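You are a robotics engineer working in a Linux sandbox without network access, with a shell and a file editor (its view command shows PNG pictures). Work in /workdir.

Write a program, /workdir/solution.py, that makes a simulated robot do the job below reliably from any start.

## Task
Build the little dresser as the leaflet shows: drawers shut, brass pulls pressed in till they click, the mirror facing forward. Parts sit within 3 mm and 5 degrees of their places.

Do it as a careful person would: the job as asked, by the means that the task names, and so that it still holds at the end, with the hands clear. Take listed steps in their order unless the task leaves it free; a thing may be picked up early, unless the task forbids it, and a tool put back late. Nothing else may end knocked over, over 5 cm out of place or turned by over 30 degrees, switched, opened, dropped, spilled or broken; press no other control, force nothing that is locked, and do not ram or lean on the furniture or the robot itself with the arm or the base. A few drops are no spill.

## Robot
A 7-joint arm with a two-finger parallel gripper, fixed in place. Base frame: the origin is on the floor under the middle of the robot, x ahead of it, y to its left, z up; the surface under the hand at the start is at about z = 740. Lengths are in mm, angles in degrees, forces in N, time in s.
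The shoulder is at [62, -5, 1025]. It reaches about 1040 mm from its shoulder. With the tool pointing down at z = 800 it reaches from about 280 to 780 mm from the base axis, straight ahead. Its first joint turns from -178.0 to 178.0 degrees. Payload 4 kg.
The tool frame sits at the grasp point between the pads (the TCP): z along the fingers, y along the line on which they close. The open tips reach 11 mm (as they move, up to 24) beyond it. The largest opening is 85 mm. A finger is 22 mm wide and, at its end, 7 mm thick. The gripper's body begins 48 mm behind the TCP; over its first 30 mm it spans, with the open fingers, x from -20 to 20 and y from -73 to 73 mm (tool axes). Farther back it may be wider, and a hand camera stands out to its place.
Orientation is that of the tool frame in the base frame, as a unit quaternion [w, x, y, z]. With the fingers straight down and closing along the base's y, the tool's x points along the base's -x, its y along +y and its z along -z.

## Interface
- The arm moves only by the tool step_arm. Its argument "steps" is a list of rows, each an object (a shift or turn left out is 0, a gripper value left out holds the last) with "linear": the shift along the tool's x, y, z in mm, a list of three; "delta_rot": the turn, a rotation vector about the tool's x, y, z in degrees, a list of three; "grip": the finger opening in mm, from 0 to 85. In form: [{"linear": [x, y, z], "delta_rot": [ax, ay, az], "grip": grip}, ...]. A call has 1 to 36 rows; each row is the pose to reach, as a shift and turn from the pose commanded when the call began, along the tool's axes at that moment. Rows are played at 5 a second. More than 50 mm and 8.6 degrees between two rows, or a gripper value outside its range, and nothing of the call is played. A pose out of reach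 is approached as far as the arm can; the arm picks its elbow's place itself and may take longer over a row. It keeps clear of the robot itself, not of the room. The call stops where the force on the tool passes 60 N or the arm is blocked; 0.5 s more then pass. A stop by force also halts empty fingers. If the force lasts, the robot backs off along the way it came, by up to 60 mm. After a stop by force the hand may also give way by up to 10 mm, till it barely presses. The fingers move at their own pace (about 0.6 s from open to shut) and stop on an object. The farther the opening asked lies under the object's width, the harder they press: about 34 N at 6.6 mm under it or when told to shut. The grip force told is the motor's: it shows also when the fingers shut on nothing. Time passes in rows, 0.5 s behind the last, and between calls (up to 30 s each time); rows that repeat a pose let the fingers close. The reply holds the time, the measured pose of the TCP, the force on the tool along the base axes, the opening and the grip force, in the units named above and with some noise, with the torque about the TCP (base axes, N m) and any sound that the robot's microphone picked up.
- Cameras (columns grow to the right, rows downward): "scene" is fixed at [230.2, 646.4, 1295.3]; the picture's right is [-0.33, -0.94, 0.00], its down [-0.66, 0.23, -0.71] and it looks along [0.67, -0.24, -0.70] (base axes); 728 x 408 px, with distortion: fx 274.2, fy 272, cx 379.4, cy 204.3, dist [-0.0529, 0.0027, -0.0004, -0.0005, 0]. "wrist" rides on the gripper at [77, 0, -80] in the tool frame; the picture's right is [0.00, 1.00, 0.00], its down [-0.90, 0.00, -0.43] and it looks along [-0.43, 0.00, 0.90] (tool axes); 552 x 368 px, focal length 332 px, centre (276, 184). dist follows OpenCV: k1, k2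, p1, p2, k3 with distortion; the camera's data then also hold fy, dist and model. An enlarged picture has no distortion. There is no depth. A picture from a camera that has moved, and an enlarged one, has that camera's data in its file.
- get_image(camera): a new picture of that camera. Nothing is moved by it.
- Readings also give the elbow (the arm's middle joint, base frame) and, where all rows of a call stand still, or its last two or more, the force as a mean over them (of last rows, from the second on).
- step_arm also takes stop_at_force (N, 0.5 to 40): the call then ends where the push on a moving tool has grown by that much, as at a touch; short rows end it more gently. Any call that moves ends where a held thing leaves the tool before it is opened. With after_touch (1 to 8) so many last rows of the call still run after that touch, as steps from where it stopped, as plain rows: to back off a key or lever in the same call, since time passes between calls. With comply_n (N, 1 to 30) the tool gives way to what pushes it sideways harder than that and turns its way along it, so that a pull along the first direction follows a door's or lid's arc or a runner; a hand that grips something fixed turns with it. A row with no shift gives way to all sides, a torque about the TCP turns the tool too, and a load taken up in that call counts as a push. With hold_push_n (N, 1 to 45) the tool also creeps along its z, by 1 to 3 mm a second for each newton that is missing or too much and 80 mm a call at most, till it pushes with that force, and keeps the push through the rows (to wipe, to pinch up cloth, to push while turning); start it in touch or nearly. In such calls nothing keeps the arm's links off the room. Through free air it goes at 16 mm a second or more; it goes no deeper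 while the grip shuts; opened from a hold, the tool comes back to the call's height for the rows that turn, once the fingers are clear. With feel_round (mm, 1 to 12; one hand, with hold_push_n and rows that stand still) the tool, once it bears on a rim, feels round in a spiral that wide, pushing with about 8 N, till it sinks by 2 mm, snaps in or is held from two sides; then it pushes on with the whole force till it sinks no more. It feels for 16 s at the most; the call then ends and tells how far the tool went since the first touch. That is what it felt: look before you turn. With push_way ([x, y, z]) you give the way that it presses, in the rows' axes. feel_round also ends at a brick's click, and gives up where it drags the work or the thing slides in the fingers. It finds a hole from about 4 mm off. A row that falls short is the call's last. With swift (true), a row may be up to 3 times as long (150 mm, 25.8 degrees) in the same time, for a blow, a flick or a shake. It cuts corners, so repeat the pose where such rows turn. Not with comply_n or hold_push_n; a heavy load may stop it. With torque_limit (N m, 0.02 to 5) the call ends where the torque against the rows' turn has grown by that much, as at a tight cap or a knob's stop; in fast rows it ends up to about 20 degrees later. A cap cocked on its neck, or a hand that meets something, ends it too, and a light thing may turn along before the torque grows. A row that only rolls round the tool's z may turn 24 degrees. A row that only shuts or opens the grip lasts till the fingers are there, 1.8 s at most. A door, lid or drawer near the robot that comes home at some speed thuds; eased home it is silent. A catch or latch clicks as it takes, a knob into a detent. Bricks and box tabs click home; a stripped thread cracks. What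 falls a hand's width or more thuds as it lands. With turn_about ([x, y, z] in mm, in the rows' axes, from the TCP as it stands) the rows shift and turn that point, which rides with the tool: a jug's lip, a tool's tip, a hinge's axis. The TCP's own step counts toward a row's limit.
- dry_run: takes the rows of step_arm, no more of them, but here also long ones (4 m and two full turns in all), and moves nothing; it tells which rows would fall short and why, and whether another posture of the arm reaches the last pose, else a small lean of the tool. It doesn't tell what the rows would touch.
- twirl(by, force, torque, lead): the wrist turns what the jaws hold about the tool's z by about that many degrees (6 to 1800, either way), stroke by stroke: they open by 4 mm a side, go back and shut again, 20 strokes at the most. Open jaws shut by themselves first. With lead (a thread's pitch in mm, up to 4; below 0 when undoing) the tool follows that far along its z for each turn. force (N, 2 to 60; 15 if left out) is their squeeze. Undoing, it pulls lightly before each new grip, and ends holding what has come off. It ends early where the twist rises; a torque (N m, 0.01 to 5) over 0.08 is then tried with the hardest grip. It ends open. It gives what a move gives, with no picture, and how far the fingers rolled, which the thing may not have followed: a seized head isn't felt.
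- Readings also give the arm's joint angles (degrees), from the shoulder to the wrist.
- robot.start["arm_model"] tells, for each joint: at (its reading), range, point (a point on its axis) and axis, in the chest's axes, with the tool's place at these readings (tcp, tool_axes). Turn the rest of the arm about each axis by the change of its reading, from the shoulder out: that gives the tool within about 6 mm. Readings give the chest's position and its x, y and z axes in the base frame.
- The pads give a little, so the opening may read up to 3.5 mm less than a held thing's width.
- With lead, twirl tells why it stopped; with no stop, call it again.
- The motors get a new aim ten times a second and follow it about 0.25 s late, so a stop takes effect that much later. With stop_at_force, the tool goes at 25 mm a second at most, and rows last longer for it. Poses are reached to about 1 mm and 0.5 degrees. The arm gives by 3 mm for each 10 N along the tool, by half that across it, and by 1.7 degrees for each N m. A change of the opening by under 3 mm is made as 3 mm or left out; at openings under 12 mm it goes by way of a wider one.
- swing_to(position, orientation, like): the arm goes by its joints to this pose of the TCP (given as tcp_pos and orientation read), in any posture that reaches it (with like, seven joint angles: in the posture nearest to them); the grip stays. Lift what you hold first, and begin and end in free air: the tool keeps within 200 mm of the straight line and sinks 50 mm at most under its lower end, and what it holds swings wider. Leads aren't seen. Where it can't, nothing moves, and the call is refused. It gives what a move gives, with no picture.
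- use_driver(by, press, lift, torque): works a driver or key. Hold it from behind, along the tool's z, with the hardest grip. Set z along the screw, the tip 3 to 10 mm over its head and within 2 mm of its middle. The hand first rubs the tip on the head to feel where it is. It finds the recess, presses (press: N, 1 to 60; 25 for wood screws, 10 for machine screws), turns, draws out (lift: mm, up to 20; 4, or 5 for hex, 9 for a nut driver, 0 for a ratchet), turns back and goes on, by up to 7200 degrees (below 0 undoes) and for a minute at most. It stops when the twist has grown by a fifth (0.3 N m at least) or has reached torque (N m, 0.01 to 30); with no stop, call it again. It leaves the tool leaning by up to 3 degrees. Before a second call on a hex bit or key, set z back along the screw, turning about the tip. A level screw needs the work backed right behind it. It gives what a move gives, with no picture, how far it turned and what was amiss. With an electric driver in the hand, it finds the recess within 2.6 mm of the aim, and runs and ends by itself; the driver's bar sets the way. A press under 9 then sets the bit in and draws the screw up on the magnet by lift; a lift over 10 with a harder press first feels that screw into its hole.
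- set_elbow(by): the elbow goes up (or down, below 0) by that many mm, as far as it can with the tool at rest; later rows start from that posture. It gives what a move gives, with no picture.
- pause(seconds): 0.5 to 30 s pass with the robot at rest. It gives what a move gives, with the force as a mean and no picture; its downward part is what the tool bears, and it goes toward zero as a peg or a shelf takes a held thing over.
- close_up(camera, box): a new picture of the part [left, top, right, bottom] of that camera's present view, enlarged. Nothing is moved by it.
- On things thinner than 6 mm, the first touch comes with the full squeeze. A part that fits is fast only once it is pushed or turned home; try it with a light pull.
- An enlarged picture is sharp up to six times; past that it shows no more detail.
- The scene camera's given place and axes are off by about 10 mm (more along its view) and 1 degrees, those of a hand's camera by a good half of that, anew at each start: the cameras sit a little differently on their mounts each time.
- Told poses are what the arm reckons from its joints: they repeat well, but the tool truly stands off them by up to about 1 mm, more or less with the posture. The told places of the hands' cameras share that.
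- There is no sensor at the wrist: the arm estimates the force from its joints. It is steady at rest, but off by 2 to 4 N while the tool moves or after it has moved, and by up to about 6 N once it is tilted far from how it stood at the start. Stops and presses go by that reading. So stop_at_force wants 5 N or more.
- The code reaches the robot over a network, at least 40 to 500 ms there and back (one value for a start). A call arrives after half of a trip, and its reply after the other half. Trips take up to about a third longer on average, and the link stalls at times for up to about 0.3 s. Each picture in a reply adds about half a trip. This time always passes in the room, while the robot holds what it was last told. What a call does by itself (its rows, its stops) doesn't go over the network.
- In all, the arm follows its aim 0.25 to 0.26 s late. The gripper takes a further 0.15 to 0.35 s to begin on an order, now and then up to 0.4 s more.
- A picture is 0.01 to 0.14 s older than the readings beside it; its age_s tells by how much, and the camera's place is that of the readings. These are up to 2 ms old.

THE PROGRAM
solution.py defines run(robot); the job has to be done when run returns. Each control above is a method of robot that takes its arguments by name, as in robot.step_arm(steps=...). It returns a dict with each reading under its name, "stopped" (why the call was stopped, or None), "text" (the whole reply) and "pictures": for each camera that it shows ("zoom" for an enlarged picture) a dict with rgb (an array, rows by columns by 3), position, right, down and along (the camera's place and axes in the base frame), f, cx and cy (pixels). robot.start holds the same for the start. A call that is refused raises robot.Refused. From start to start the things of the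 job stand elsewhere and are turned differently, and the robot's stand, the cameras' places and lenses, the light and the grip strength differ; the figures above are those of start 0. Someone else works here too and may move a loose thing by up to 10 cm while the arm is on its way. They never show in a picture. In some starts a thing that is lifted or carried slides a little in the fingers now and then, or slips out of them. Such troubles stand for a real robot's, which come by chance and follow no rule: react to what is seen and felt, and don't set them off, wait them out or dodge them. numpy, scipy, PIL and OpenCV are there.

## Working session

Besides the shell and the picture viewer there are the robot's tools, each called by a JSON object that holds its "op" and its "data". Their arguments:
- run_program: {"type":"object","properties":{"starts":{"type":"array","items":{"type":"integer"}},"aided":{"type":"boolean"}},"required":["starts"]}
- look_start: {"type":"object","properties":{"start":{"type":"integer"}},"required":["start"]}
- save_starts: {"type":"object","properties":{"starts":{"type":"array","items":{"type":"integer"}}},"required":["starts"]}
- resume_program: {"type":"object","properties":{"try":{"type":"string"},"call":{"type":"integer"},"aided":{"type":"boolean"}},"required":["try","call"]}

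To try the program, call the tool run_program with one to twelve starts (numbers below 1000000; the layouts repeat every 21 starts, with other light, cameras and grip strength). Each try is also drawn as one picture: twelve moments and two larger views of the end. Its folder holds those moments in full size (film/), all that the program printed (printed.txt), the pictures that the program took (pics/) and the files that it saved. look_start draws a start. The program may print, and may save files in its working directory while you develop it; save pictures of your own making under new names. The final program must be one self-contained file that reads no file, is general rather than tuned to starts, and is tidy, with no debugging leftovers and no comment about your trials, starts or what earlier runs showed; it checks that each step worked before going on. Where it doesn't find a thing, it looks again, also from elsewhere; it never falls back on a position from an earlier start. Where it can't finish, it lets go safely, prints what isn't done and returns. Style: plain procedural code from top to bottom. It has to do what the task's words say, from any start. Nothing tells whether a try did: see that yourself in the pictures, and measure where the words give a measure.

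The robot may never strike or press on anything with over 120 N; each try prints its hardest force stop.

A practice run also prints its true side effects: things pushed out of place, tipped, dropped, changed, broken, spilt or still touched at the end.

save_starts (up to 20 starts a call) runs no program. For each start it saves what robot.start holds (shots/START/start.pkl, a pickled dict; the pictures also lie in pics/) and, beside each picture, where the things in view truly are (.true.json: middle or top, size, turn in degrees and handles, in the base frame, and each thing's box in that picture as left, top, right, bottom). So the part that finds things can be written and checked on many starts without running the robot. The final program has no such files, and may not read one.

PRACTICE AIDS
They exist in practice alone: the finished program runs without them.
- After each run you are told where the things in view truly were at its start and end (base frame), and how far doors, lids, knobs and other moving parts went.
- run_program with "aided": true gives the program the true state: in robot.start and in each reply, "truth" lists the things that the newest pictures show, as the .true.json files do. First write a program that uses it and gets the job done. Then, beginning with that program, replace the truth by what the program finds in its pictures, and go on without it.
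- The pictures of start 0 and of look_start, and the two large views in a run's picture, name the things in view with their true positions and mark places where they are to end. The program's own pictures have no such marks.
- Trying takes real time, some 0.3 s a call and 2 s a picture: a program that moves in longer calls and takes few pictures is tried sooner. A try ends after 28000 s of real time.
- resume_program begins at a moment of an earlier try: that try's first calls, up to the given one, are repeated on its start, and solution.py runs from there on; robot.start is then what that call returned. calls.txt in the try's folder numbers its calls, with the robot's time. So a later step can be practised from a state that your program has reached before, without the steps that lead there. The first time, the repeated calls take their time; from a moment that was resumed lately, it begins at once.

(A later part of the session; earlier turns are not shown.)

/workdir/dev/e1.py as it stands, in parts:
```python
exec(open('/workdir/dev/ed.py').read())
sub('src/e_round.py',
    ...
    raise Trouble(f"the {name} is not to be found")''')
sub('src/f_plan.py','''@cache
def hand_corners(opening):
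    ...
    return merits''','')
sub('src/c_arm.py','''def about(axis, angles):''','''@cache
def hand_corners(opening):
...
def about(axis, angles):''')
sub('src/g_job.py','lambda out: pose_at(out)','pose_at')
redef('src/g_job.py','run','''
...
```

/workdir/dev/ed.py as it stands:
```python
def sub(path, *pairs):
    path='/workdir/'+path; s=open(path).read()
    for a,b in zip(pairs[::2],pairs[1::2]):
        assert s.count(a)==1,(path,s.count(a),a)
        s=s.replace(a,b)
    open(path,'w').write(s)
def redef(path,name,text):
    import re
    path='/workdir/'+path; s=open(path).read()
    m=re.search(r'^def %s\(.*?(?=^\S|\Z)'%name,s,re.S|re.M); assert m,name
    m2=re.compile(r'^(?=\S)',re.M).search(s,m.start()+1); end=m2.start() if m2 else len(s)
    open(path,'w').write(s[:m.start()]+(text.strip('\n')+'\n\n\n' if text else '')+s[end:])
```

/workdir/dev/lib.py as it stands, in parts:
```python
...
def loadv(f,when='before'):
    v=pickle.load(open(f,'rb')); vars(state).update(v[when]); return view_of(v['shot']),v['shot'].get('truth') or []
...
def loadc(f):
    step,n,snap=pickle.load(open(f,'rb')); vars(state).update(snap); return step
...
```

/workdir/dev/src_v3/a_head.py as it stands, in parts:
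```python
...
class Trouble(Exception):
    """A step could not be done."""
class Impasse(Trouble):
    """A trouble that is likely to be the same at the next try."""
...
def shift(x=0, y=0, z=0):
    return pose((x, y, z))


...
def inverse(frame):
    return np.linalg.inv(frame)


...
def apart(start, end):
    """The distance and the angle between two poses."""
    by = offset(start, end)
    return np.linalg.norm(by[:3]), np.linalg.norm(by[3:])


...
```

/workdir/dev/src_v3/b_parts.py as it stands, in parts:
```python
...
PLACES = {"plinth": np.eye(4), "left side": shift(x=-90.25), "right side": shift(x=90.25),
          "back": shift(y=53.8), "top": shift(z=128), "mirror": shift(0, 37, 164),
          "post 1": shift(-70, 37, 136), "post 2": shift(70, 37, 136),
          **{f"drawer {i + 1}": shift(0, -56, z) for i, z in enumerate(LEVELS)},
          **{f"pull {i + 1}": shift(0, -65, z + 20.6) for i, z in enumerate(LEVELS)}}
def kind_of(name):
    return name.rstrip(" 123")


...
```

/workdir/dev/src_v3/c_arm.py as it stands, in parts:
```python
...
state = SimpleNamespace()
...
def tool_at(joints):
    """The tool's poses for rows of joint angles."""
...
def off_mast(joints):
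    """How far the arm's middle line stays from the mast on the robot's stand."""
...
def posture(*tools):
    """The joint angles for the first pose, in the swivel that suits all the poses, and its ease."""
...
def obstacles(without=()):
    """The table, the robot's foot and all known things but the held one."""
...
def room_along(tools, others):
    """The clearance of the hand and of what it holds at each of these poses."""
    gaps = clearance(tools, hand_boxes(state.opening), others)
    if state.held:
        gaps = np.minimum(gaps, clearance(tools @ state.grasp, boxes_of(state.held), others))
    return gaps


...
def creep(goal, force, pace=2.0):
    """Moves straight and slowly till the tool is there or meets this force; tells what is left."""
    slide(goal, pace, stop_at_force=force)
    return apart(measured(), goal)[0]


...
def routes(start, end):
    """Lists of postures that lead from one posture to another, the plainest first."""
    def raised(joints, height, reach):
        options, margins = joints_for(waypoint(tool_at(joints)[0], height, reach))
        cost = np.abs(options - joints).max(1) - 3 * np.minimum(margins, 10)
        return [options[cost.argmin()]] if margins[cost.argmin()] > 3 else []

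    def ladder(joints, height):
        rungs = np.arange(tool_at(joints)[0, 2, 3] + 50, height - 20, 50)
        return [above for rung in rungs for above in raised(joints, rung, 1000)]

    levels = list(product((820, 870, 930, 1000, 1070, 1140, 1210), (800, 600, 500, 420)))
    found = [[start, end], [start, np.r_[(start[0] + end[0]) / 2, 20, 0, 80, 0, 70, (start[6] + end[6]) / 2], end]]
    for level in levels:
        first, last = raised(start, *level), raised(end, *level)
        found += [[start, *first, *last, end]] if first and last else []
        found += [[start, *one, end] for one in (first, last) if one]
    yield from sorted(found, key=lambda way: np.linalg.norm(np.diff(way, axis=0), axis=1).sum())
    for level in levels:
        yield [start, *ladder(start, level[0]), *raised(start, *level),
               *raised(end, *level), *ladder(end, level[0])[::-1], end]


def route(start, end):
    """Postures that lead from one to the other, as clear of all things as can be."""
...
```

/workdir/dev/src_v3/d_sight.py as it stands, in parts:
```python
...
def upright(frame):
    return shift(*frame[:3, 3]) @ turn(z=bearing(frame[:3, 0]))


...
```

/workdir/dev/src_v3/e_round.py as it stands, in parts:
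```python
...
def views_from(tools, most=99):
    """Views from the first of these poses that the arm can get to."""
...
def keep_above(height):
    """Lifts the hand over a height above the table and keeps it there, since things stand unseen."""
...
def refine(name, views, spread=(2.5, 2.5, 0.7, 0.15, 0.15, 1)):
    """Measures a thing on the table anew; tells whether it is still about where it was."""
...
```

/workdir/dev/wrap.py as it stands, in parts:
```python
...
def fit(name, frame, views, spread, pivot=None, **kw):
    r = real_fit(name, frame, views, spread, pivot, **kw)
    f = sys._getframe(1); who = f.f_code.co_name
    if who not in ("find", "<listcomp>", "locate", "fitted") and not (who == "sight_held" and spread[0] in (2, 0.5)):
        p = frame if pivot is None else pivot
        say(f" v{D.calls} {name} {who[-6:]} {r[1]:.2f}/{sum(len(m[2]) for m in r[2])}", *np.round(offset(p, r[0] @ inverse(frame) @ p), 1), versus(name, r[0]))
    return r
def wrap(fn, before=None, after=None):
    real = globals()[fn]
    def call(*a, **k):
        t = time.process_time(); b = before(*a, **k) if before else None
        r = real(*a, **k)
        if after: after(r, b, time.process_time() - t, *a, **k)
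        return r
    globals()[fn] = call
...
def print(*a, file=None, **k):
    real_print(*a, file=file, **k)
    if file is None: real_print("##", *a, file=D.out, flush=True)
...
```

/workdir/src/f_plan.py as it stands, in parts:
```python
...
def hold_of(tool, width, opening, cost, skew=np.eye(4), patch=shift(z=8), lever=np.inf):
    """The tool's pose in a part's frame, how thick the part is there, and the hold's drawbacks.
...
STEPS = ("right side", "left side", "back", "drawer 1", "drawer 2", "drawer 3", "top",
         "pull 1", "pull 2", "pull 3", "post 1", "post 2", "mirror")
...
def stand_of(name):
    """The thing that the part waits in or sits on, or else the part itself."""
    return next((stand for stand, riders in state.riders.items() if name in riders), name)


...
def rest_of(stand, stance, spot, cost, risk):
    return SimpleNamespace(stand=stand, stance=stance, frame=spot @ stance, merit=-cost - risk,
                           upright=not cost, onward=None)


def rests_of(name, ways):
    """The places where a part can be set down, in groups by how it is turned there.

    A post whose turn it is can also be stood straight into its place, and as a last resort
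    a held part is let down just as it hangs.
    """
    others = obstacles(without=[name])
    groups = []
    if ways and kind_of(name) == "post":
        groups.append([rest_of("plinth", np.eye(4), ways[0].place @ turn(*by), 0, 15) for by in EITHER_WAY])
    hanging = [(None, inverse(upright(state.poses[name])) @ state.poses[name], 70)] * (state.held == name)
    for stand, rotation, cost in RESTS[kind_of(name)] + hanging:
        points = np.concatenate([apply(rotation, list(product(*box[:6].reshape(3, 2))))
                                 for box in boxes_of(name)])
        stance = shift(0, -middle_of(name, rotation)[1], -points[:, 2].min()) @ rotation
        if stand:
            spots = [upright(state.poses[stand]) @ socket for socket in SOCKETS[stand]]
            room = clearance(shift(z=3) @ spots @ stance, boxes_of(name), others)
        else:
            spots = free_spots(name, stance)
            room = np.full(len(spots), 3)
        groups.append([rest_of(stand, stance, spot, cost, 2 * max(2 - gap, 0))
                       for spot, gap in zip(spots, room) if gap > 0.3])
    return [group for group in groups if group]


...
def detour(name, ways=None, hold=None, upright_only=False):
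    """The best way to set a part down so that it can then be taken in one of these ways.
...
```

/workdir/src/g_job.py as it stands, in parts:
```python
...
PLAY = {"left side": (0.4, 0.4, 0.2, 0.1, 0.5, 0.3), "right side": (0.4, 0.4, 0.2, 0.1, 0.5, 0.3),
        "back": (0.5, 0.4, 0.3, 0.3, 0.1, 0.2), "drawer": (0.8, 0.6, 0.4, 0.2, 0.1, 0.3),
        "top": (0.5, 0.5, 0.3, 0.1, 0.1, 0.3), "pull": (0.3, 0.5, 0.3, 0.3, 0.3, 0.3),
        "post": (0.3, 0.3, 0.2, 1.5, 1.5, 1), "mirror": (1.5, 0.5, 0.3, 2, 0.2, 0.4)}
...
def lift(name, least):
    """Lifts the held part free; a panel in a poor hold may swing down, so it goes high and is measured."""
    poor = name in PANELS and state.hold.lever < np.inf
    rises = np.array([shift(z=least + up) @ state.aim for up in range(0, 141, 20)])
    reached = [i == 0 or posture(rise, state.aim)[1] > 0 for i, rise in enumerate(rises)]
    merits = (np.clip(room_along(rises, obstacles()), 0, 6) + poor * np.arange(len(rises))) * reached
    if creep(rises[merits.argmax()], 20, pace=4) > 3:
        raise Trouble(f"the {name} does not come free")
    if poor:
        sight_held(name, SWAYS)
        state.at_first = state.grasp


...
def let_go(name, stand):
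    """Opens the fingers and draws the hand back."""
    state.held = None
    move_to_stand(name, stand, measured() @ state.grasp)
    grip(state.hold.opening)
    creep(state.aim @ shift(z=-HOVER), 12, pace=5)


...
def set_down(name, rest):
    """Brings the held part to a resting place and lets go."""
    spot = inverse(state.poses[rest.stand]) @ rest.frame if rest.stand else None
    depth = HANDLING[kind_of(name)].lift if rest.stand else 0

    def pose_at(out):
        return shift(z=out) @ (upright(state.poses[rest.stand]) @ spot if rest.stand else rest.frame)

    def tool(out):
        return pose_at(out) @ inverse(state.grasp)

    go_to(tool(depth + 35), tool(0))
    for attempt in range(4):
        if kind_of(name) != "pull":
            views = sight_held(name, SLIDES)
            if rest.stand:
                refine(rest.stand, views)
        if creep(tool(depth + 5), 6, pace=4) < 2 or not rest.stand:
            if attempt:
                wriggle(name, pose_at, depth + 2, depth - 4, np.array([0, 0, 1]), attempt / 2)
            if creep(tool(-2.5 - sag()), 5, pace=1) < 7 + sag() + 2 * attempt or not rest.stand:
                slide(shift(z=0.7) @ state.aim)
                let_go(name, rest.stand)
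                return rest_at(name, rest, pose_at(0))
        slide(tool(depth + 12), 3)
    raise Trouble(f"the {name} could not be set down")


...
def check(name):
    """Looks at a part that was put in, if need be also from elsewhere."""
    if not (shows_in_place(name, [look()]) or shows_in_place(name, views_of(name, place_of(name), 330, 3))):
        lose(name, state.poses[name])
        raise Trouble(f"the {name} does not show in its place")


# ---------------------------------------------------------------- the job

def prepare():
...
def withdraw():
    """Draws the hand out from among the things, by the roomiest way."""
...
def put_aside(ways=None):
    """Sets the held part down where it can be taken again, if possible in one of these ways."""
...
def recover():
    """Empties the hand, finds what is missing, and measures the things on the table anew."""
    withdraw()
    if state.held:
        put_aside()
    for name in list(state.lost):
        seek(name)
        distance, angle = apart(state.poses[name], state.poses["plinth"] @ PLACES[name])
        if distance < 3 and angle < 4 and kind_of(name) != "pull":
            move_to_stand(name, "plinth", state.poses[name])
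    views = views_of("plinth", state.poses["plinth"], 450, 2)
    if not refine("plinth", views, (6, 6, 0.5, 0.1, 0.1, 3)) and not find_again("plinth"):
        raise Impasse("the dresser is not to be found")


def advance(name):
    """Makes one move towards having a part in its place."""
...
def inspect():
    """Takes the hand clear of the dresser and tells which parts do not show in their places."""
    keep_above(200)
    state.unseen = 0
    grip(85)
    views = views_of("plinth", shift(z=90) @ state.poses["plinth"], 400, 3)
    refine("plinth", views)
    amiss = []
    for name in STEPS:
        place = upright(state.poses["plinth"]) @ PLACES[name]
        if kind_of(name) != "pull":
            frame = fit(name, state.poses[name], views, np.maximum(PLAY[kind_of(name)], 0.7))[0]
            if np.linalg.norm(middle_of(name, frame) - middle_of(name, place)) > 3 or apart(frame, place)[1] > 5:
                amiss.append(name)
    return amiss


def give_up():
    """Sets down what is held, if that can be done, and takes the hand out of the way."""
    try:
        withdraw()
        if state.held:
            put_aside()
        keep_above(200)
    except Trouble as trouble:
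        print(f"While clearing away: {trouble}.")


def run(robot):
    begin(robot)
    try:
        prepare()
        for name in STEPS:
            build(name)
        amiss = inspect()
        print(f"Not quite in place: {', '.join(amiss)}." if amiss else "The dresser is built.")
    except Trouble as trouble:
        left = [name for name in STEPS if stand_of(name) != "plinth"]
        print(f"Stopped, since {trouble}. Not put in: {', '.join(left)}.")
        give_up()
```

```bash
cd /workdir; cat dev/mk.py dev/wrap.py dev/x3.py dev/lib.py dev/tr.sh; ls dev runs | head -120
```

```text
"""python3 dev/mk.py [resume=runs/X/s_name.pkl] [stop=name] [plain]"""
import sys,glob,base64,zlib,pickle
a=dict((x.split('=')+[''])[:2] for x in sys.argv[1:])
s=''.join(open(f).read().rstrip('\n')+'\n\n\n' for f in sorted(glob.glob('/workdir/src/*.py'))).rstrip('\n')+'\n'
if 'plain' not in a:
    r=None
    if 'resume' in a:
        b=open(a['resume'],'rb').read()
        if '/v_' in a['resume']:
            import numpy; v=pickle.loads(b); b=pickle.dumps((None,int(a['resume'].split('/v_')[1][:4]),v[a.get('when','before')]))
        r=base64.b64encode(zlib.compress(b)).decode(); print('resume at call',pickle.loads(b)[1])
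    s+=open('/workdir/dev/wrap.py').read()+f"RESUME = {r!r}\nSTOP_AT = {a.get('stop')!r}\nOVERLAYS = {'noov' not in a}\n"
    import json,os,numpy as np
    P={}
    for n in filter(None,a.get('prep','').split(',')):
        f=sorted(glob.glob(f'/workdir/runs/*_start{n}/prep.pkl')+glob.glob(f'/workdir/runs/019_start{n}/s_rightside.pkl'))[-1]
        P[tuple(np.round(json.load(open(os.path.dirname(f)+'/pics/000_scene.json'))['position']))]=(int(n),pickle.load(open(f,'rb'))[2])
    for n in filter(None,a.get('ids','').split(',')):
        P[tuple(np.round(pickle.load(open(f'/workdir/shots/{n}/start.pkl','rb'))['pictures']['scene']['position']))]=(int(n),None)
    s+=f"PREP = {base64.b64encode(zlib.compress(pickle.dumps(P))).decode()!r}\n"
    if 'extra' in a: s+=open(a['extra']).read()
open('/workdir/solution.py','w').write(s); compile(s,'s','exec'); print(len(s.splitlines()),'lines')


# ================================================================ development wrapper
import base64, pickle, sys, time, traceback, zlib, os
np.set_printoptions(precision=2, suppress=True, linewidth=200)
D = SimpleNamespace(calls=0, pending=[], n=0, truth={}, out=open("trace.txt", "w"), step="prep", t0=time.time())
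def say(*a):
    print(*a, file=D.out, flush=True)
def dev_overlay(view, items):
    im = cv2.resize((255 * (view.rgb[:, :, ::-1] / 255.) ** .75).astype(np.uint8), None, fx=2, fy=2, interpolation=cv2.INTER_CUBIC)
    for name, frame in items.items():
        l = edge_lines(name, items, view, 5)
        if not l or not len(l.seen): continue
        gap, w = nearest_edges(l, 1.5)
        tol = 2.2 * np.hypot(0.5, 0.25 * view.focus / l.seen[:, 2])
        for p, g, ww, b, t in zip(l.pixels, gap, w, l.border, tol):
            ok = abs(g) < t and ww > (.15 if b else .08)
            cv2.circle(im, tuple(np.rint(((p + .5) * 2 - .5) * 8).astype(int)), 10, ((0, 255, 0) if b else (255, 255, 0)) if ok else ((0, 0, 255) if b else (255, 0, 255)), -1, cv2.LINE_AA, 3)
    return im
def snapshot():
    return deepcopy({k: v for k, v in vars(state).items() if k not in ("robot", "reply")} | {"reply": {k: v for k, v in state.reply.items() if k not in ("pictures", "truth", "arm_model")}})
def flush():
    for tag, shot, view, before in D.pending:
        if D.step != "prep" and OVERLAYS:
            im = dev_overlay(view, {k: v for k, v in things_near(view.tool[:3, 3], 300).items() if k != "leaflet"})
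            cv2.putText(im, tag, (5, 20), 0, 0.7, (0, 255, 255), 2)
            cv2.imwrite(f"o_{tag}.jpg", im)
        pickle.dump(dict(shot=shot, before=before, after=snapshot()), open(f"v_{tag}.pkl", "wb"))
    D.pending = []
class Proxy:
    def __init__(self, robot):
        self.real, self.start, self.Refused = robot, robot.start, robot.Refused
    def __getattr__(self, name):
        def call(**kw):
            if name not in ("get_image", "close_up"): flush()
            try:
                r = getattr(self.real, name)(**kw)
            except self.Refused as e:
                say("   refused", name, str(e)[:200]); raise
            D.calls += 1
            if name in ("get_image", "close_up"):
                D.shot = dict(list(r["pictures"].values())[0], truth=r.get("truth")); D.truth = r.get("truth") or []
            else:
                extra = {k: v for k, v in r.items() if not k.startswith(("joints allow", "stopped in")) and k not in ("stopped", "text", "time", "tcp_pos", "orientation", "wrist_force", "ft_torque", "gripper_width", "grip_force", "joint angles", "mean force", "elbow", "pictures", "truth", "chest position", "chest axes")}
                last = kw["steps"][-1] if "steps" in kw else {}
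                f = np.array(r["wrist_force"]); who = sys._getframe(1)
                while who.f_code.co_name in ("slide", "follow", "creep", "grip", "swing", "settle", "travel", "go_to"): who = who.f_back
                loud = r["stopped"] or extra or np.abs(f).max() > 3.5
                if name == "step_arm" or loud:
                    say(("!" if loud else " ") + f"#{D.calls} {who.f_code.co_name}", name if not last else f"g{last['grip']}" if "grip" in last else np.round(last["linear"], 1), "at", r["tcp_pos"], "F", np.round(f).astype(int), "w", r["gripper_width"], (r["stopped"] or "").replace("the force on the tool changed by as much as was asked", "touch")[:60].split(";")[0], extra or "")
            return r
        return call
TRUE = {"plinth": "dresser plinth", "left side": "left dresser side", "right side": "right dresser side", "back": "back panel", "drawer": "little drawer", "top": "dresser top", "post": "mirror post", "mirror": "framed mirror", "pull": "brass pull", "rack": "panel rack", "post holder": "post holder", "pull holder": "knob holder", "leaflet": "dresser leaflet"}
def versus(name, frame):
    B = BOXES[kind_of(name)]; c = apply(frame, (B[:, 0:6:2].min(0) + B[:, 1:6:2].max(0)) / 2)
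    ts = [t for t in D.truth if t["name"] == TRUE[kind_of(name)]]
    if not ts: return ""
    t = min(ts, key=lambda t: np.linalg.norm(c - t["centre"]))
    return "e " + " ".join(map(str, np.round([*((c - t['centre']) @ frame[:3, :3]), (bearing(frame[:3, 0]) - t['yaw'] + 90) % 180 - 90], 1))) + (f" tilt {t['tilt']}" if t['tilt'] % 90 else "")
real_look, real_fit = look, fit
def look(box=None):
    view = real_look(box); D.n += 1
    tag = f"{D.calls:04d}_{D.step.replace(' ', '')}_{sys._getframe(1).f_code.co_name}"
    D.pending.append((tag, D.shot, view, snapshot()))
    return view
def fit(name, frame, views, spread, pivot=None, **kw):
    r = real_fit(name, frame, views, spread, pivot, **kw)
    f = sys._getframe(1); who = f.f_code.co_name
    if who not in ("find", "<listcomp>", "locate", "fitted") and not (who == "sight_held" and spread[0] in (2, 0.5)):
        p = frame if pivot is None else pivot
        say(f" v{D.calls} {name} {who[-6:]} {r[1]:.2f}/{sum(len(m[2]) for m in r[2])}", *np.round(offset(p, r[0] @ inverse(frame) @ p), 1), versus(name, r[0]))
    return r
def wrap(fn, before=None, after=None):
    real = globals()[fn]
    def call(*a, **k):
        t = time.process_time(); b = before(*a, **k) if before else None
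        r = real(*a, **k)
        if after: after(r, b, time.process_time() - t, *a, **k)
        return r
    globals()[fn] = call
def tilt(frame): return round(float(np.degrees(np.arccos(np.clip(frame[2, 2], -1, 1)))))
def hold_text(p):
    return "none" if p.merit < -900 else f"{p.merit:.0f} w{p.hold.width} tool {offset(np.eye(4), p.hold.tool).round()} " + (f"rest {p.rest.stand} {p.rest.frame[:3, 3].round()} tilt {tilt(p.rest.frame)}" if p.rest else "")
def checkpoint(*a):
    flush(); pickle.dump((D.step, D.calls, snapshot()), open(f"c_{D.calls:04d}_{sys._getframe(2).f_code.co_name}.pkl", "wb"))
wrap("plan", checkpoint, lambda r, b, t, n: say(f"-- plan #{D.calls} {r[0]}", hold_text(r[1]), f"{t:.0f}s"))
wrap("locate", None, lambda r, b, t, n, v, s, g=None: say(f"-- locate #{D.calls} {n} none") if r[0] is None else say(f"-- locate #{D.calls} {n} views {len(v)} at {middle_of(n, r[0]).round()} up {r[0][2, :3].round(2)} share {r[1]:.2f}", versus(n, r[0]), f"{t:.0f}s"))
wrap("sight_held", lambda *a: state.taken, lambda r, b, t, n, th=(): None if b is state.taken else say("-- slid", n, offset(np.eye(4), state.taken @ inverse(b)).round(1)))
wrap("sight_pull", None, lambda r, b, t, n, v: say(f" v{D.calls} {n} {r}", versus(n, state.poses[n])))
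wrap("fit_pull", None, lambda r, b, t, n, f, v, s: len(f) > 1 or say(f" v{D.calls} fit_pull {r[1]:.2f}", offset(f[0], r[0]).round(1), versus(n, r[0])))
wrap("recover", lambda: (checkpoint(), say(f"-- recover #{D.calls} lost {list(state.lost)} held {state.held}")))
wrap("brass_share", None, lambda r, b, t, *a: say(f"   brass {r:.2f}"))
real_print = print
def print(*a, file=None, **k):
    real_print(*a, file=file, **k)
    if file is None: real_print("##", *a, file=D.out, flush=True)
real_swing = swing
def swing(tool, joints):
    key = state.held and D.drops.get(state.held)
    if key and sys._getframe(3).f_code.co_name in ("put_in", "set_down"):
        how = key[0]
        if how[0] > 0:
            key[0] = (how[0] - 1, *how[1:])
        else:
            key.pop(0); by = offset(state.aim, tool); by *= min(1, how[1] / np.linalg.norm(by[:3]), 25 / np.linalg.norm(by[3:])); say("-- inject", how)
            rows = [{"linear": list(by[:3] * i / 5), "delta_rot": list(by[3:] * i / 5), "grip": 0 if i < 2 else 85} for i in range(1, 6)]
            state.robot.step_arm(steps=rows + 3 * rows[-1:])
            heed(state.robot.step_arm(steps=4 * [{"grip": 0}]), state.aim)
    real_swing(tool, joints)
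real_build = build
class Halt(Exception): pass
def build(name):
    flush(); D.step = name
    if name == STOP_AT: raise Halt()
    say(f"== {name} from call {D.calls}, real {time.time() - D.t0:.0f} s")
    thing = MOVES.get(getattr(D, "start", None), {}).get(name)
    if thing:
        group = with_riders(thing, state.poses[thing]); others = obstacles(without=[*group, "table"])
        for far, angle in product((90, 70, 50, 30, 15), range(10, 360, 30)):
            frame = shift(*apply(turn(z=angle), (far, 0, 0))) @ state.poses[thing] @ turn(z=8)
            if min(clearance(f, boxes_of(n), others)[0] for n, f in with_riders(thing, frame).items()) > 25 and 380 < np.linalg.norm((frame[:3, 3] - state.shoulder)[:2]) < 720:
                note(thing, frame); say("-- belief moved", thing, far, angle); break
    real_build(name)
    say("   placed", name, offset(state.poses["plinth"] @ PLACES[name], state.poses[name]))
real_prepare = prepare
def prepare():
    if D.prep:
        keep = {k: getattr(state, k) for k in ("reply", "aim", "opening")}
        vars(state).update(D.prep); vars(state).update(keep)
        state.outline = np.concatenate([corners_of(name, frame)[:, :2] for name, frame in state.poses.items()])
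        choose_front()
    else:
        real_prepare(); pickle.dump((None, 0, snapshot()), open("prep.pkl", "wb"))
    say("camera", offset(np.eye(4), state.camera_error))
real_run = run
def unpack(text): return pickle.loads(zlib.decompress(base64.b64decode(text)))
def run(robot):
    robot = Proxy(robot); D.drops = {}
    try:
        if RESUME:
            name, D.calls, snap = unpack(RESUME)
            state.doubt = 0; vars(state).update(snap); state.robot = robot; D.drops = DROPS.get("resume", {})
            if "experiment" in globals():
                D.step = name or "x"; experiment()
            else:
                D.step = name
                if state.lost or state.held: recover()
                for step in STEPS[STEPS.index(name):]: build(step)
        else:
            D.start, D.prep = unpack(PREP).get(tuple(np.round(robot.start["pictures"]["scene"]["position"])), (None, None))
            D.drops = DROPS.get(D.start, {})
            if "experiment" in globals():
                begin(robot); prepare(); experiment()
            else:
                real_run(robot)
    except Halt:
        pass
    except Exception as e:
        say(traceback.format_exc()); print("FAILED at", D.step, repr(e))
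    flush(); print(f"calls {D.calls} real {time.time() - D.t0:.0f} s")
DROPS = {}
MOVES = {}
DROPS = {120: {"mirror": [(1, 60)]}, 121: {"left side": [(0, 70)], "post 2": [(1, 60)]},
         122: {"drawer 3": [(1, 60)], "mirror": [(0, 50)]}, 123: {"top": [(1, 60)], "pull 1": [(4, 40)]}, 124: {"back": [(0, 60)]}}
MOVES = {122: {"back": "plinth"}}
import pickle,time,sys,glob
for f in sorted(glob.glob('/workdir/src/*.py')): exec(compile(open(f).read(),f,'exec'))
state.doubt=0
np.set_printoptions(precision=2,suppress=True,linewidth=190)
PAL=np.array([(128,128,128),(0,200,0),(0,60,255),(120,200,240),(200,0,200),(0,255,255),(255,200,0)],np.float32)
def load(run,s):
    st=pickle.load(open(f'/workdir/shots/{s%21}/start.pkl','rb')); begin(SimpleNamespace(start=st))
    state.white=white_of(st['pictures']['wrist']['rgb'])
    L=pickle.load(open(f'/workdir/runs/{run}_start{s}/log.pkl','rb'))
    truth={}
    for l in L:
        for t in l['truth'] or []: truth[(t['name'],tuple(t['centre']))]=t
    return L,list(truth.values())
def overlay(view,items,sc=2):
    im=cv2.resize((255*(view.rgb[:,:,::-1]/255.)**.75).astype(np.uint8),None,fx=sc,fy=sc,interpolation=cv2.INTER_CUBIC)
    for name,frame in items:
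        l=edge_lines(name,dict(items),view,5)
        if not l or not len(l.seen): continue
        gap,w=nearest_edges(l,1.5)
        for p,g,ww,b in zip(l.pixels,gap,w,l.border):
            ok=abs(g)<1.3 and ww>(.15 if b else .05)
            cv2.circle(im,tuple(np.rint(((p+.5)*sc-.5)*8).astype(int)),8,((0,255,0) if b else (255,255,0)) if ok else ((0,0,255) if b else (255,0,255)),-1,cv2.LINE_AA,3)
    return im
def tile(ims,n,out='/workdir/dev/g1.png'):
    ims=list(ims)
    while len(ims)%n: ims.append(ims[0]*0)
    cv2.imwrite(out,np.vstack([np.hstack(ims[i:i+n]) for i in range(0,len(ims),n)]))
TRUE = {"plinth": "dresser plinth", "left side": "left dresser side", "right side": "right dresser side", "back": "back panel", "drawer": "little drawer", "top": "dresser top", "post": "mirror post", "mirror": "framed mirror", "pull": "brass pull", "rack": "panel rack", "post holder": "post holder", "pull holder": "knob holder", "leaflet": "dresser leaflet"}
def true_of(T,name,frame):
    c=middle_of(name,frame); ts=[t for t in T if t['name']==TRUE[kind_of(name)]]
    return min(ts,key=lambda t:np.linalg.norm(c-t['centre'])) if ts else None
def err(T,name,frame):
    t=true_of(T,name,frame)
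    return ((middle_of(name,frame)-t['centre'])@frame[:3,:3]).round(1) if t else None
def loadv(f,when='before'):
    v=pickle.load(open(f,'rb')); vars(state).update(v[when]); return view_of(v['shot']),v['shot'].get('truth') or []
def vf(run,n): return glob.glob(f'/workdir/runs/{run}/v_{n:04d}_*')[0]
def loadc(f):
    step,n,snap=pickle.load(open(f,'rb')); vars(state).update(snap); return step
def crop(v,name,frame,size=300,dots=True,margin=25):
    p=pixels_of(v,corners_of(name,frame)); c=(p.min(0)+p.max(0))/2; h=np.ptp(p,axis=0).max()/2+margin; k=size/2/h
    M=np.array([[k,0,size/2-k*c[0]],[0,k,size/2-k*c[1]]])
    im=cv2.warpAffine(np.uint8(255*(v.rgb[:,:,::-1]/255)**.7),M,(size,size),flags=cv2.INTER_CUBIC)
    l=dots and edge_lines(name,{**things_near(frame[:3,3]),name:frame},v,5)
    if l:
        for q in l.pixels: cv2.circle(im,tuple(np.rint(M@np.r_[q,1]).astype(int)),1,(255,255,0),-1)
    return im
#!/bin/bash
# tr.sh run_start from-pattern [lines]
sed -n "/$2/,\$p" runs/$1/trace.txt | grep -vE "^!#[0-9]+ [a-z_]+ (swing_to|pause)" | head -${3:-60} | cut -c1-150
dev:
base.py
cal0.npy
cal0.py
dims.py
drops
e1.py
e2.py
e3.py
e4.py
e5.py
e6.py
e7.py
e8.py
e9.py
e_.py
ed.py
fit0.png
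fit1.png
fit2.png
fit3.png
fit4.png
fit5.png
fit6.png
fitk0.png
fitk1.png
fitk2.png
g1.png
g2.png
grid.py
kin.py
lib.py
mk.py
mk_drops.py
nav.py
o1.txt
o2.txt
ov0.png
ov1.png
overview.py
p1.py
p2.py
r1.py
r2.py
rect.py
src_v1
src_v2
src_v3
t1.py
t2.py
t_arm.py
t_arm2.py
t_cal.py
t_dbg.py
t_drop.py
t_end.py
t_held.py
t_kin.py
t_lane.py
t_leaf.py
t_loc.py
t_p.py
t_p2.py
t_plan.py
t_plan.py.new
t_see.py
tr.sh
vis.py
wrap.py
x1.py
x2.py
x3.py
x4.py
x5.py
x_survey.py

runs:
002_start1
003_start0
004_start0
005_start0
006_start0
007_start3
008_start0
009_start0
010_start13
010_start16
010_start2
010_start4
010_start5
010_start8
011_start13
011_start16
011_start5
012_start0
012_start5
013_start0
013_start5
014_start5
015_start5
016_start0
017_start5
018_start5
019_start1
019_start2
019_start27
019_start28
019_start29
019_start3
019_start30
019_start4
019_start52
019_start53
019_start54
019_start55
020_start28
020_start29
021_start29
022_start29
023_start1
```

```bash
cd /workdir; grep -n "##\|^==" runs/029_start111/trace.txt | head -12; dev/tr.sh 029_start111 "slipped" 75 | tail -52
```

```text
2:== right side from call 0, real 15 s
25:== left side from call 23, real 90 s
38:## At the left side: the left side slipped out of the fingers.
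100:## At the left side: the left side could not be set down.
128:## At the left side: the left side could not be set down.
158:## At the left side: the left side could not be set down.
192:## At the left side: the left side could not be set down.
221:## At the left side: the left side could not be set down.
253:## At the left side: the left side could not be set down.
288:## At the left side: the left side could not be set down.
322:## At the left side: the left side could not be set down.
352:## At the left side: the left side could not be set down.
 #97 let_go g33 at [594.2, 235.6, 886.6] F [-2  0 -2] w 33.3  
 #98 let_go [  0.   0. -75.] at [566.7, 247.1, 953.8] F [-2  0 -3] w 33.3  
-- plan #98 left side -20 w9.999999999999993 tool [ -0. -58. 107. -79.  79.  62.] rest rack [569. 311. 760.] tilt 0 5s
 #99 take g60 at [566.6, 247.0, 953.6] F [-2  0 -3] w 60.5  
 v103 rack refine 0.78/421 -0.3 -0.2 0.1 0.2 -0.1 -0.1 e 0.4 -0.2 0.1 -0.4
 v104 left side _stock 0.99/290 0.2 -0.6 -0.4 -0.2 -0.1 -0.1 e 0.2 -0.4 0.1 -0.3
 #105 take g23.999999999999993 at [612.1, 228.5, 940.5] F [-1  1  1] w 24.3  
 #106 take [ 1.3  0.5 54.7] at [598.2, 233.7, 887.3] F [-3  1  0] w 24.3  
 #107 take [-0. -0. 20.] at [594.1, 235.6, 868.5] F [-2  2  0] w 24.3  
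 #108 take g0 at [594.1, 235.5, 868.6] F [-2  2  0] w 9.9  
 #109 lift [  31.6    0.  -126.6] at [593.5, 234.9, 998.6] F [-2  1 -1] w 9.9  
 #110 lift [ 10.5   0.  -42.2] at [593.9, 235.1, 1042.2] F [-2 -2  0] w 9.9  
 v112 left side t_held 0.98/223 0.5 -0.1 -0.0 0.1 -0.1 -0.1 e 0.2 0.1 -0.2 -0.3
 v120 left side t_held 0.92/194 0.7 0.1 0.2 0.1 -1.2 0.9 e 1.1 1.6 -1.1 -1.2 tilt 3
-- slid left side [ 4.1  0.  11.   0.  -0.9  0. ]
 v120 rack refine 0.67/62 -4.0 -0.4 -1.2 0.1 -0.1 -0.0 e -3.5 -0.5 -1.2 -0.4
!#121 set_down [26.3  4.3 -3.2] at [506.2, 337.5, 891.9] F [-2 -1 -5] w 9.9  
!#122 set_down [25.1 -0.1  7.4] at [506.4, 337.3, 887.4] F [-4 -2 -4] w 9.9 stopped in row 8: touch 
!#123 set_down [-10.9  -0.9  -2.7] at [506.2, 336.1, 898.2] F [-2  1 -6] w 9.9  
 v125 left side t_held 0.98/192 0.1 0.0 -0.0 0.1 0.7 0.0 e -0.1 0.8 0.3 -0.4 tilt 2
-- slid left side [ 1.8  0.  -2.4  0.  -3.6 -0. ]
 v125 rack refine 0.78/173 -4.3 3.7 -1.3 0.0 -0.2 -0.2 e -7.9 3.2 -1.3 -0.6
!#126 set_down [4.2 5.2 7.6] at [513.6, 339.4, 891.8] F [-3 -1 -5] w 9.9  
!#127 wriggle [ 6.7 -0.1  2.2] at [513.4, 339.4, 887.9] F [-1  0 -1] w 9.9 stopped in row 27: touch 
!#128 set_down [19.6 -0.7  6.7] at [513.8, 340.1, 888.0] F [-3  0 -1] w 9.9 stopped in row 3: touch 
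!#129 set_down [-10.4  -1.2  -3.3] at [513.3, 338.7, 898.6] F [-2  0 -5] w 9.9  
 v131 left side t_held 0.99/192 0.2 0.0 -0.0 0.2 0.5 0.0 e 0.4 0.2 -0.2 -0.6
 v131 rack refine 0.79/182 -1.9 -0.4 -1.1 0.1 -0.1 0.3 e -9.8 2.8 -1.1 -0.4
 #132 set_down [6.1 2.2 1.7] at [513.2, 340.6, 892.1] F [-2  0 -2] w 9.9  
 #133 wriggle [6.7 0.2 2.2] at [513.3, 341.2, 887.8] F [-3  0  3] w 9.9  
!#134 wriggle [ 2.  -1.4 -0.1] at [513.1, 340.6, 887.8] F [-3  1  6] w 9.9  
!#135 set_down [14.7  1.1  5.6] at [513.1, 340.4, 887.9] F [-3  1 -1] w 9.9 stopped in row 4: touch 
!#136 set_down [-11.    0.4  -2.9] at [513.6, 339.9, 898.8] F [-3 -1 -4] w 9.9  
 v138 left side t_held 0.98/196 0.1 0.0 -0.1 0.1 0.2 -0.1 e 0.1 0.1 -0.6 -0.2
 v138 rack refine 0.77/186 -1.6 0.4 -1.6 0.0 -0.2 -0.2 e -11.4 3.2 -1.5 -0.6
!#139 set_down [6.3 3.1 2.5] at [514.4, 342.4, 891.7] F [-2  0 -4] w 9.9  
!#140 wriggle [6.6 0.5 2.2] at [513.6, 342.7, 887.8] F [-3 -3  2] w 9.9 stopped in row 26: touch 
!#141 set_down [18.9 -0.3  7.5] at [513.8, 342.8, 887.8] F [-3 -3  0] w 9.9 stopped in row 4: touch 
!#142 set_down [-10.7  -0.3  -2.4] at [514.6, 342.3, 898.2] F [-4 -2 -5] w 9.9  
## At the left side: the left side could not be set down.
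-- recover #142 lost [] held left side
!#143 withdraw [ -0.  -0. -50.] at [470.9, 357.6, 914.6] F [-2  0 -5] w 9.9  
 v148 left side t_held 0.98/195 -0.0 0.1 -0.1 0.1 0.0 0.2 e -0.1 0.0 -0.7 0.1
 v148 rack refine 0.73/103 -0.2 -0.0 -0.7 0.1 -0.0 -0.0 e -11.6 3.1 -0.7 -0.6
!#149 set_down [27.8  0.4  8.9] at [513.9, 343.6, 892.1] F [-3 -2 -4] w 9.9  
!#150 set_down [22.8 -0.1  7.7] at [513.8, 343.6, 888.0] F [-3 -1 -1] w 9.9 stopped in row 8: touch 
 #151 set_down [-11.   -0.8  -3.2] at [513.7, 342.6, 899.2] F [-3 -2 -3] w 9.9  
 v153 left side t_held 0.98/193 0.1 0.0 -0.1 0.1 -0.0 0.1 e 0.2 0.2 0.1 -0.5 tilt 1
 v153 rack refine 0.74/184 -3.4 0.5 -1.5 0.0 -0.1 0.1 e -15.0 3.7 -1.4 -0.5
!#154 set_down [6.8 3.9 3.3] at [515.6, 345.8, 892.1] F [-4 -2 -4] w 9.9  
!#155 wriggle [ 6.6 -0.1  2.2] at [515.6, 346.0, 887.8] F [-3 -2  1] w 9.9 stopped in row 26: touch 
!#156 set_down [18.9 -0.6  6.5] at [516.3, 346.3, 887.9] F [-3 -2 -2] w 9.9 stopped in row 5: touch 
```

```bash
cd /workdir; grep -n "##\|^==" runs/029_start109/trace.txt | head -8; n=$(grep -n "no clear way" runs/029_start109/trace.txt | head -1 | cut -d: -f1); sed -n "$((n-22)),$((n+14))p" runs/029_start109/trace.txt | cut -c1-160; ls runs/029_start109/c_* | head -12
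```

```text
2:== right side from call 0, real 18 s
24:== left side from call 25, real 112 s
37:## At the left side: the left side slipped out of the fingers.
55:## At the left side: no clear way for the arm.
58:## At the left side: no clear way for the arm.
61:## At the left side: no clear way for the arm.
63:## At the left side: no clear way for the arm.
65:## At the left side: no clear way for the arm.
 #36 lift [ -3.    0.  -33.9] at [191.2, 635.1, 921.5] F [ 0  0 -2] w 10.1  
-- inject (0, 50)
!#38 put_in g85 at [207.3, 548.6, 1081.3] F [-2  2 -1] w 85.1  {'heard': 'thud'}
 #39 put_in g0 at [207.1, 548.4, 1081.0] F [-2  2  0] w 0.0  
## At the left side: the left side slipped out of the fingers.
-- recover #39 lost ['left side'] held None
 #40 withdraw g30 at [207.1, 548.4, 1081.0] F [-2  2  0] w 30.0  
 v50 rack refine 0.78/1124 1.1 -0.7 0.3 -0.0 -0.0 0.0 e 0.2 -0.2 0.3 -0.2
-- locate #50 left side views 3 at [231. 505. 762.] up [-1.   -0.02  0.01] share 0.86 e 0.6 0.1 -0.2 -49.9 tilt 89 6s
-- locate #64 left side views 4 at [231. 505. 763.] up [-1.   -0.01  0.02] share 0.88 e 0.2 0.2 -0.3 -18.5 tilt 89 10s
 v71 plinth refine 0.92/433 -0.3 0.8 -1.0 0.0 0.0 -0.4 e -0.8 0.7 0.0 -0.1
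-- plan #71 left side -41 w9.999999999999979 tool [  0.  73. 137.  91.  91. -52.] rest rack [214. 577. 760.] tilt 0 8s
 #72 take g60 at [208.8, 434.8, 1072.1] F [-1  0 -1] w 59.9  
 v77 left side _stock 0.96/404 0.4 -0.9 -0.0 0.1 0.4 0.2 e 0.9 -0.8 -0.3 -18.4 tilt 89
 #78 take g33 at [365.6, 466.3, 832.2] F [-2  2  0] w 32.8  
 #79 take [-1.1 -0.2 56.7] at [324.9, 467.1, 792.9] F [-2  3  0] w 32.8  
 #80 take [-0. -0. 20.] at [310.9, 467.9, 778.3] F [-2  2  0] w 32.8  
!#81 take g0 at [312.2, 468.0, 781.8] F [1 2 5] w 24.4  
 #82 lift [ -1.4 -92.2 -92.3] at [311.5, 467.3, 908.6] F [-2  1 -2] w 10.1  
 #83 lift [ -0.5 -30.7 -30.8] at [311.2, 467.5, 951.7] F [ 0  1 -1] w 10.1  
 v85 left side t_held 0.93/320 -0.1 -0.3 -0.1 0.4 0.2 -0.5 e 0.3 0.2 -0.8 0.4 tilt 71
-- slid left side [-0.   0.  -6.   0.   3.1  0. ]
## At the left side: no clear way for the arm.
-- recover #85 lost [] held left side
 #86 withdraw [ -0.5 -35.3 -35.4] at [311.3, 467.2, 1002.0] F [-1  3 -2] w 10.1  
## At the left side: no clear way for the arm.
-- recover #87 lost [] held left side
!#88 withdraw [  0.   0. -50.] at [343.7, 465.0, 1034.3] F [-1  1 -2] w 10.1  {'out of reach, approached as far as the arm can': 'row 13 (row 13: joint 6 at its
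## At the left side: no clear way for the arm.
-- recover #89 lost [] held left side
## At the left side: no clear way for the arm.
-- recover #90 lost [] held left side
## At the left side: no clear way for the arm.
-- recover #91 lost [] held left side
## At the left side: no clear way for the arm.
-- recover #92 lost [] held left side
## At the left side: no clear way for the arm.
runs/029_start109/c_0000_advance.pkl
runs/029_start109/c_0025_advance.pkl
runs/029_start109/c_0039_call.pkl
runs/029_start109/c_0071_advance.pkl
runs/029_start109/c_0085_call.pkl
runs/029_start109/c_0087_call.pkl
runs/029_start109/c_0089_call.pkl
runs/029_start109/c_0090_call.pkl
runs/029_start109/c_0091_call.pkl
runs/029_start109/c_0092_call.pkl
runs/029_start109/c_0093_call.pkl
runs/029_start109/c_0094_call.pkl
```

```bash
cd /workdir; export OMP_NUM_THREADS=1; cat > dev/t2.py <<'E'
exec(open('/workdir/dev/lib.py').read())
loadc('runs/029_start109/c_0085_call.pkl')
print(state.reply['joint angles'], state.held)
name=state.held
hold = hold_of(inverse(state.grasp), state.hold.width, state.hold.opening, 0, lever=state.hold.lever)
ch=detour(name,None,hold)
print(ch.merit, ch.rest.stand, ch.rest.frame[:3,3])
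tool=lambda out: shift(z=out)@ch.rest.frame@inverse(state.grasp)
end,ease=posture(tool(49),tool(0)); print(end,ease)
start=np.array(state.reply['joint angles'])
others=obstacles()
ends=tool_at([start,end]); gaps=room_along(ends,others); print(gaps, ends[:,:3,3], apart(ends[0],state.aim))
for i,way in enumerate(routes(start,end)):
    path = np.concatenate([np.linspace(a, b, int(np.abs(b - a).max() / 2.5) + 3) for a, b in zip(way, way[1:])])
    tools=tool_at(path); r=room_along(tools,others)
    if i<8 or i%8==0: print(len(way),off_mast(path).min().round(), r.min().round(1), r.argmin(),len(r), tools[r.argmin()][:3,3])
print(i)
E
python3 dev/t2.py
```

```text
[36.0, 58.7, -23.2, 48.5, -16.7, 101.6, 33.3] left side
-22.662891053232347 rack [214.1  576.73 760.32]
[ 86.23  50.24 -40.    97.33  88.79  94.42  37.25] 12.486897618507324
[ 2.37 34.91] [[313.66 468.76 947.31]
 [148.32 552.9  944.6 ]] (np.float64(5.9347693226954545), np.float64(0.16346361830784628))
2 121.0 -58.0 25 45 [254.01 397.51 874.63]
3 121.0 -58.0 25 48 [254.01 397.51 874.63]
3 121.0 -58.0 25 48 [254.01 397.51 874.63]
3 121.0 -58.0 25 48 [254.01 397.51 874.63]
3 121.0 -58.0 25 48 [254.01 397.51 874.63]
3 121.0 -58.0 25 48 [254.01 397.51 874.63]
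3 121.0 -58.0 25 48 [254.01 397.51 874.63]
3 121.0 -55.0 30 50 [254.81 394.76 876.33]
3 121.0 -55.0 30 50 [254.81 394.76 876.33]
4 121.0 -55.0 30 53 [254.81 394.76 876.33]
3 121.0 -60.3 31 50 [254.86 388.93 873.73]
3 121.0 -32.3 30 53 [241.59 446.34 963.79]
4 121.0 -39.4 32 57 [232.94 348.93 884.82]
3 121.0 -50.5 35 53 [256.36 370.43 887.68]
3 121.0 -29.4 23 60 [251.04 453.39 999.49]
4 121.0 -55.0 30 53 [254.81 394.76 876.33]
4 121.0 -55.0 30 53 [254.81 394.76 876.33]
6 121.0 -32.0 33 63 [240.7  448.85 974.42]
8 121.0 -26.2 25 75 [ 250.5   452.58 1009.6 ]
90
```

```bash
cd /workdir; export OMP_NUM_THREADS=1; cat dev/ed.py; cat > dev/e_.py <<'E'
exec(open('/workdir/dev/ed.py').read())
sub('src/c_arm.py','''               *raised(end, *level), *ladder(end, level[0])[::-1], end]
''','''               *raised(end, *level), *ladder(end, level[0])[::-1], end]
    for first, last in product((10, 25, 40), repeat=2):
        yield [start, start - first * np.eye(7)[1], end - last * np.eye(7)[1], end]
''')
E
python3 dev/e_.py; sed -i 's/if i<8 or i%8==0/if i>88/' dev/t2.py; python3 dev/t2.py
```

```text
def sub(path, *pairs):
    path='/workdir/'+path; s=open(path).read()
    for a,b in zip(pairs[::2],pairs[1::2]):
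        assert s.count(a)==1,(path,s.count(a),a)
        s=s.replace(a,b)
    open(path,'w').write(s)
def redef(path,name,text):
    import re
    path='/workdir/'+path; s=open(path).read()
    m=re.search(r'^def %s\(.*?(?=^\S|\Z)'%name,s,re.S|re.M); assert m,name
    m2=re.compile(r'^(?=\S)',re.M).search(s,m.start()+1); end=m2.start() if m2 else len(s)
    open(path,'w').write(s[:m.start()]+(text.strip('\n')+'\n\n\n' if text else '')+s[end:])
[36.0, 58.7, -23.2, 48.5, -16.7, 101.6, 33.3] left side
-22.662891053232347 rack [214.1  576.73 760.32]
[ 86.23  50.24 -40.    97.33  88.79  94.42  37.25] 12.486897618507324
[ 2.37 34.91] [[313.66 468.76 947.31]
 [148.32 552.9  944.6 ]] (np.float64(5.9347693226954545), np.float64(0.16346361830784628))
8 116.0 -5.9 32 73 [ 218.07  438.61 1072.09]
7 121.0 -29.7 30 69 [ 243.48  450.45 1001.5 ]
4 121.0 -38.5 35 59 [260.78 428.6  961.92]
4 94.0 -35.0 29 65 [ 264.45  412.55 1008.67]
4 30.0 -26.3 24 71 [ 263.08  412.13 1040.16]
4 121.0 -40.1 39 65 [ 264.11  423.2  1006.23]
4 94.0 -12.9 31 71 [ 262.31  409.78 1066.49]
4 30.0 2.4 0 77 [313.66 468.76 947.31]
4 121.0 -12.1 45 71 [ 263.83  422.57 1056.55]
4 94.0 2.4 0 77 [313.66 468.76 947.31]
4 30.0 2.4 0 83 [313.66 468.76 947.31]
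99
```

```bash
cd /workdir; export OMP_NUM_THREADS=1; cat > dev/e_.py <<'E'
exec(open('/workdir/dev/ed.py').read())
sub('src/c_arm.py','''    state.doubt = 0
''','''    state.doubt = 0
    state.balks = []
''')
sub('src/f_plan.py','''        groups.append([rest_of(stand, stance, spot, cost, 2 * max(2 - gap, 0))
''','''        groups.append([rest_of(stand, stance, spot, cost, 2 * max(2 - gap, 0) + 20 * state.balks.count(stand))
''')
sub('src/g_job.py','''            if rest.stand:
                refine(rest.stand, views)
''','''            if rest.stand and views[0].told[2, 2] < -0.6:
                refine(rest.stand, views, (1.5, 1.5, 0.4, 0.1, 0.1, 0.6))
''','''    raise Trouble(f"the {name} could not be set down")
''','''    state.balks.append(rest.stand)
    raise Trouble(f"the {name} could not be set down")
''','''    reached = [i == 0 or posture(rise, state.aim)[1] > 0 for i, rise in enumerate(rises)]
    merits = (np.clip(room_along(rises, obstacles()), 0, 6) + poor * np.arange(len(rises))) * reached
''','''    room = room_along(rises, obstacles())
    reached = [i == 0 or posture(rise, state.aim)[1] > 0 and room[:i + 1].min() > min(room[0], 0) - 3
               for i, rise in enumerate(rises)]
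    merits = (np.clip(room, 0, 6) + poor * np.arange(len(rises))) * reached
''','''        raise Impasse("the dresser is not to be found")
''','''        raise Impasse("the dresser is not to be found")
    for name in unseen_parts(views):
        check(name)
''','''# ---------------------------------------------------------------- the job
''','''def unseen_parts(views):
    """The parts of the dresser whose edges should show in these views, but do not."""
    found = []
    for name in state.riders["plinth"]:
        _, share, matches = fit(name, state.poses[name], views, np.maximum(PLAY[kind_of(name)], 0.7))
        if share < 0.35 and sum(lines.border.sum() for lines, *_ in matches) > 30:
            found.append(name)
    return found


# ---------------------------------------------------------------- the job
''')
redef('src/g_job.py','build','''
def parts_left():
    return [name for name in STEPS if stand_of(name) != "plinth"]


def build(name):
    """Gets a part into its place, trying anew after a mishap; one that has come out goes first."""
    troubled, impasses, state.doubt, state.balks = False, 0, 0, []
    for _ in range(30):
        try:
            if troubled:
                recover()
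            troubled = False
            step = min([name, *parts_left()], key=STEPS.index)
            if step in parts_left():
                advance(step)
            if step not in parts_left():
                check(step)
                if step == name:
                    return
        except Trouble as trouble:
            print(f"At the {name}: {trouble}.")
            troubled = True
            impasses += 1 if isinstance(trouble, Impasse) else 0.5 * bool(state.held)
            state.doubt = min(state.doubt + 5 * (not state.lost), 25)
            if impasses >= 4:
                break
    raise Trouble(f"the {name} could not be put in")
''')
redef('src/g_job.py','give_up','''
def give_up():
    """Sets down what is held, or else lowers it till it touches, and takes the hand out of the way."""
    try:
        withdraw()
        if state.held:
            put_aside()
    except Trouble as trouble:
        print(f"While clearing away: {trouble}.")
    try:
        if state.held:
            creep(shift(z=state.table - state.aim[2, 3]) @ state.aim, 6, pace=4)
            let_go(state.held, None)
        keep_above(200)
    except Trouble as trouble:
        print(f"While clearing away: {trouble}.")
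''')
sub('src/g_job.py','''        left = [name for name in STEPS if stand_of(name) != "plinth"]
        print(f"Stopped, since {trouble}. Not put in: {', '.join(left)}.")
''','''        print(f"Stopped, since {trouble}. Not put in: {', '.join(parts_left())}.")
''','''    amiss = []
    for name in STEPS:
        place = upright(state.poses["plinth"]) @ PLACES[name]
        if kind_of(name) != "pull":
''','''    amiss = unseen_parts(views)
    for name in STEPS:
        place = upright(state.poses["plinth"]) @ PLACES[name]
        if kind_of(name) != "pull" and name not in amiss:
''')
sub('dev/lib.py','state.doubt=0','state.doubt=0; state.balks=[]')
sub('dev/wrap.py','state.doubt = 0; vars','state.doubt = 0; state.balks = []; vars')
E
python3 dev/e_.py; cat > dev/t2.py <<'E'
exec(open('/workdir/dev/lib.py').read())
import re,os
# shares of placed parts in recover / inspect views
out={}
for run in sorted(glob.glob('runs/02[6-9]_start*')):
    tr=open(run+'/trace.txt').read() if os.path.exists(run+'/trace.txt') else ''
    fs=sorted(glob.glob(run+'/v_*views_from.pkl')); nums=[int(os.path.basename(f)[2:6]) for f in fs]
    for m in re.finditer(r' v(\d+) plinth refine',tr):
        n=int(m.group(1))
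        if n not in nums: continue
        i=nums.index(n); views=[]
        for f in fs[max(i-1,0):i+1]:
            v,T=loadv(f,'after'); views.append(v)
        s=''
        for name in state.riders['plinth']:
            _,share,matches=fit(name,state.poses[name],views,np.maximum(PLAY[kind_of(name)],0.7))
            c=sum(l.border.sum() for l,*_ in matches)
            if c>30:
                out.setdefault(kind_of(name),[]).append(round(share,2))
                if share<.45: s+=f' {name} {share:.2f}/{c}'
        if s: print(run,n,s)
for k,v in out.items(): print(k,len(v),np.percentile(v,(0,5,25,50)))
E
timeout 550 python3 dev/t2.py
```

```text
runs/027_start122 163  right side 0.05/126 left side 0.02/114
runs/027_start122 328  drawer 2 0.44/90
runs/029_start106 232  back 0.42/36
drawer 8 [0.44 0.58 0.85 0.89]
top 19 [0.79 0.83 0.84 0.86]
post 3 [0.74 0.74 0.74 0.75]
mirror 5 [0.67 0.68 0.71 0.73]
right side 54 [0.05 0.63 0.77 0.81]
left side 44 [0.02 0.7  0.74 0.9 ]
back 27 [0.42 0.65 0.72 0.77]
```

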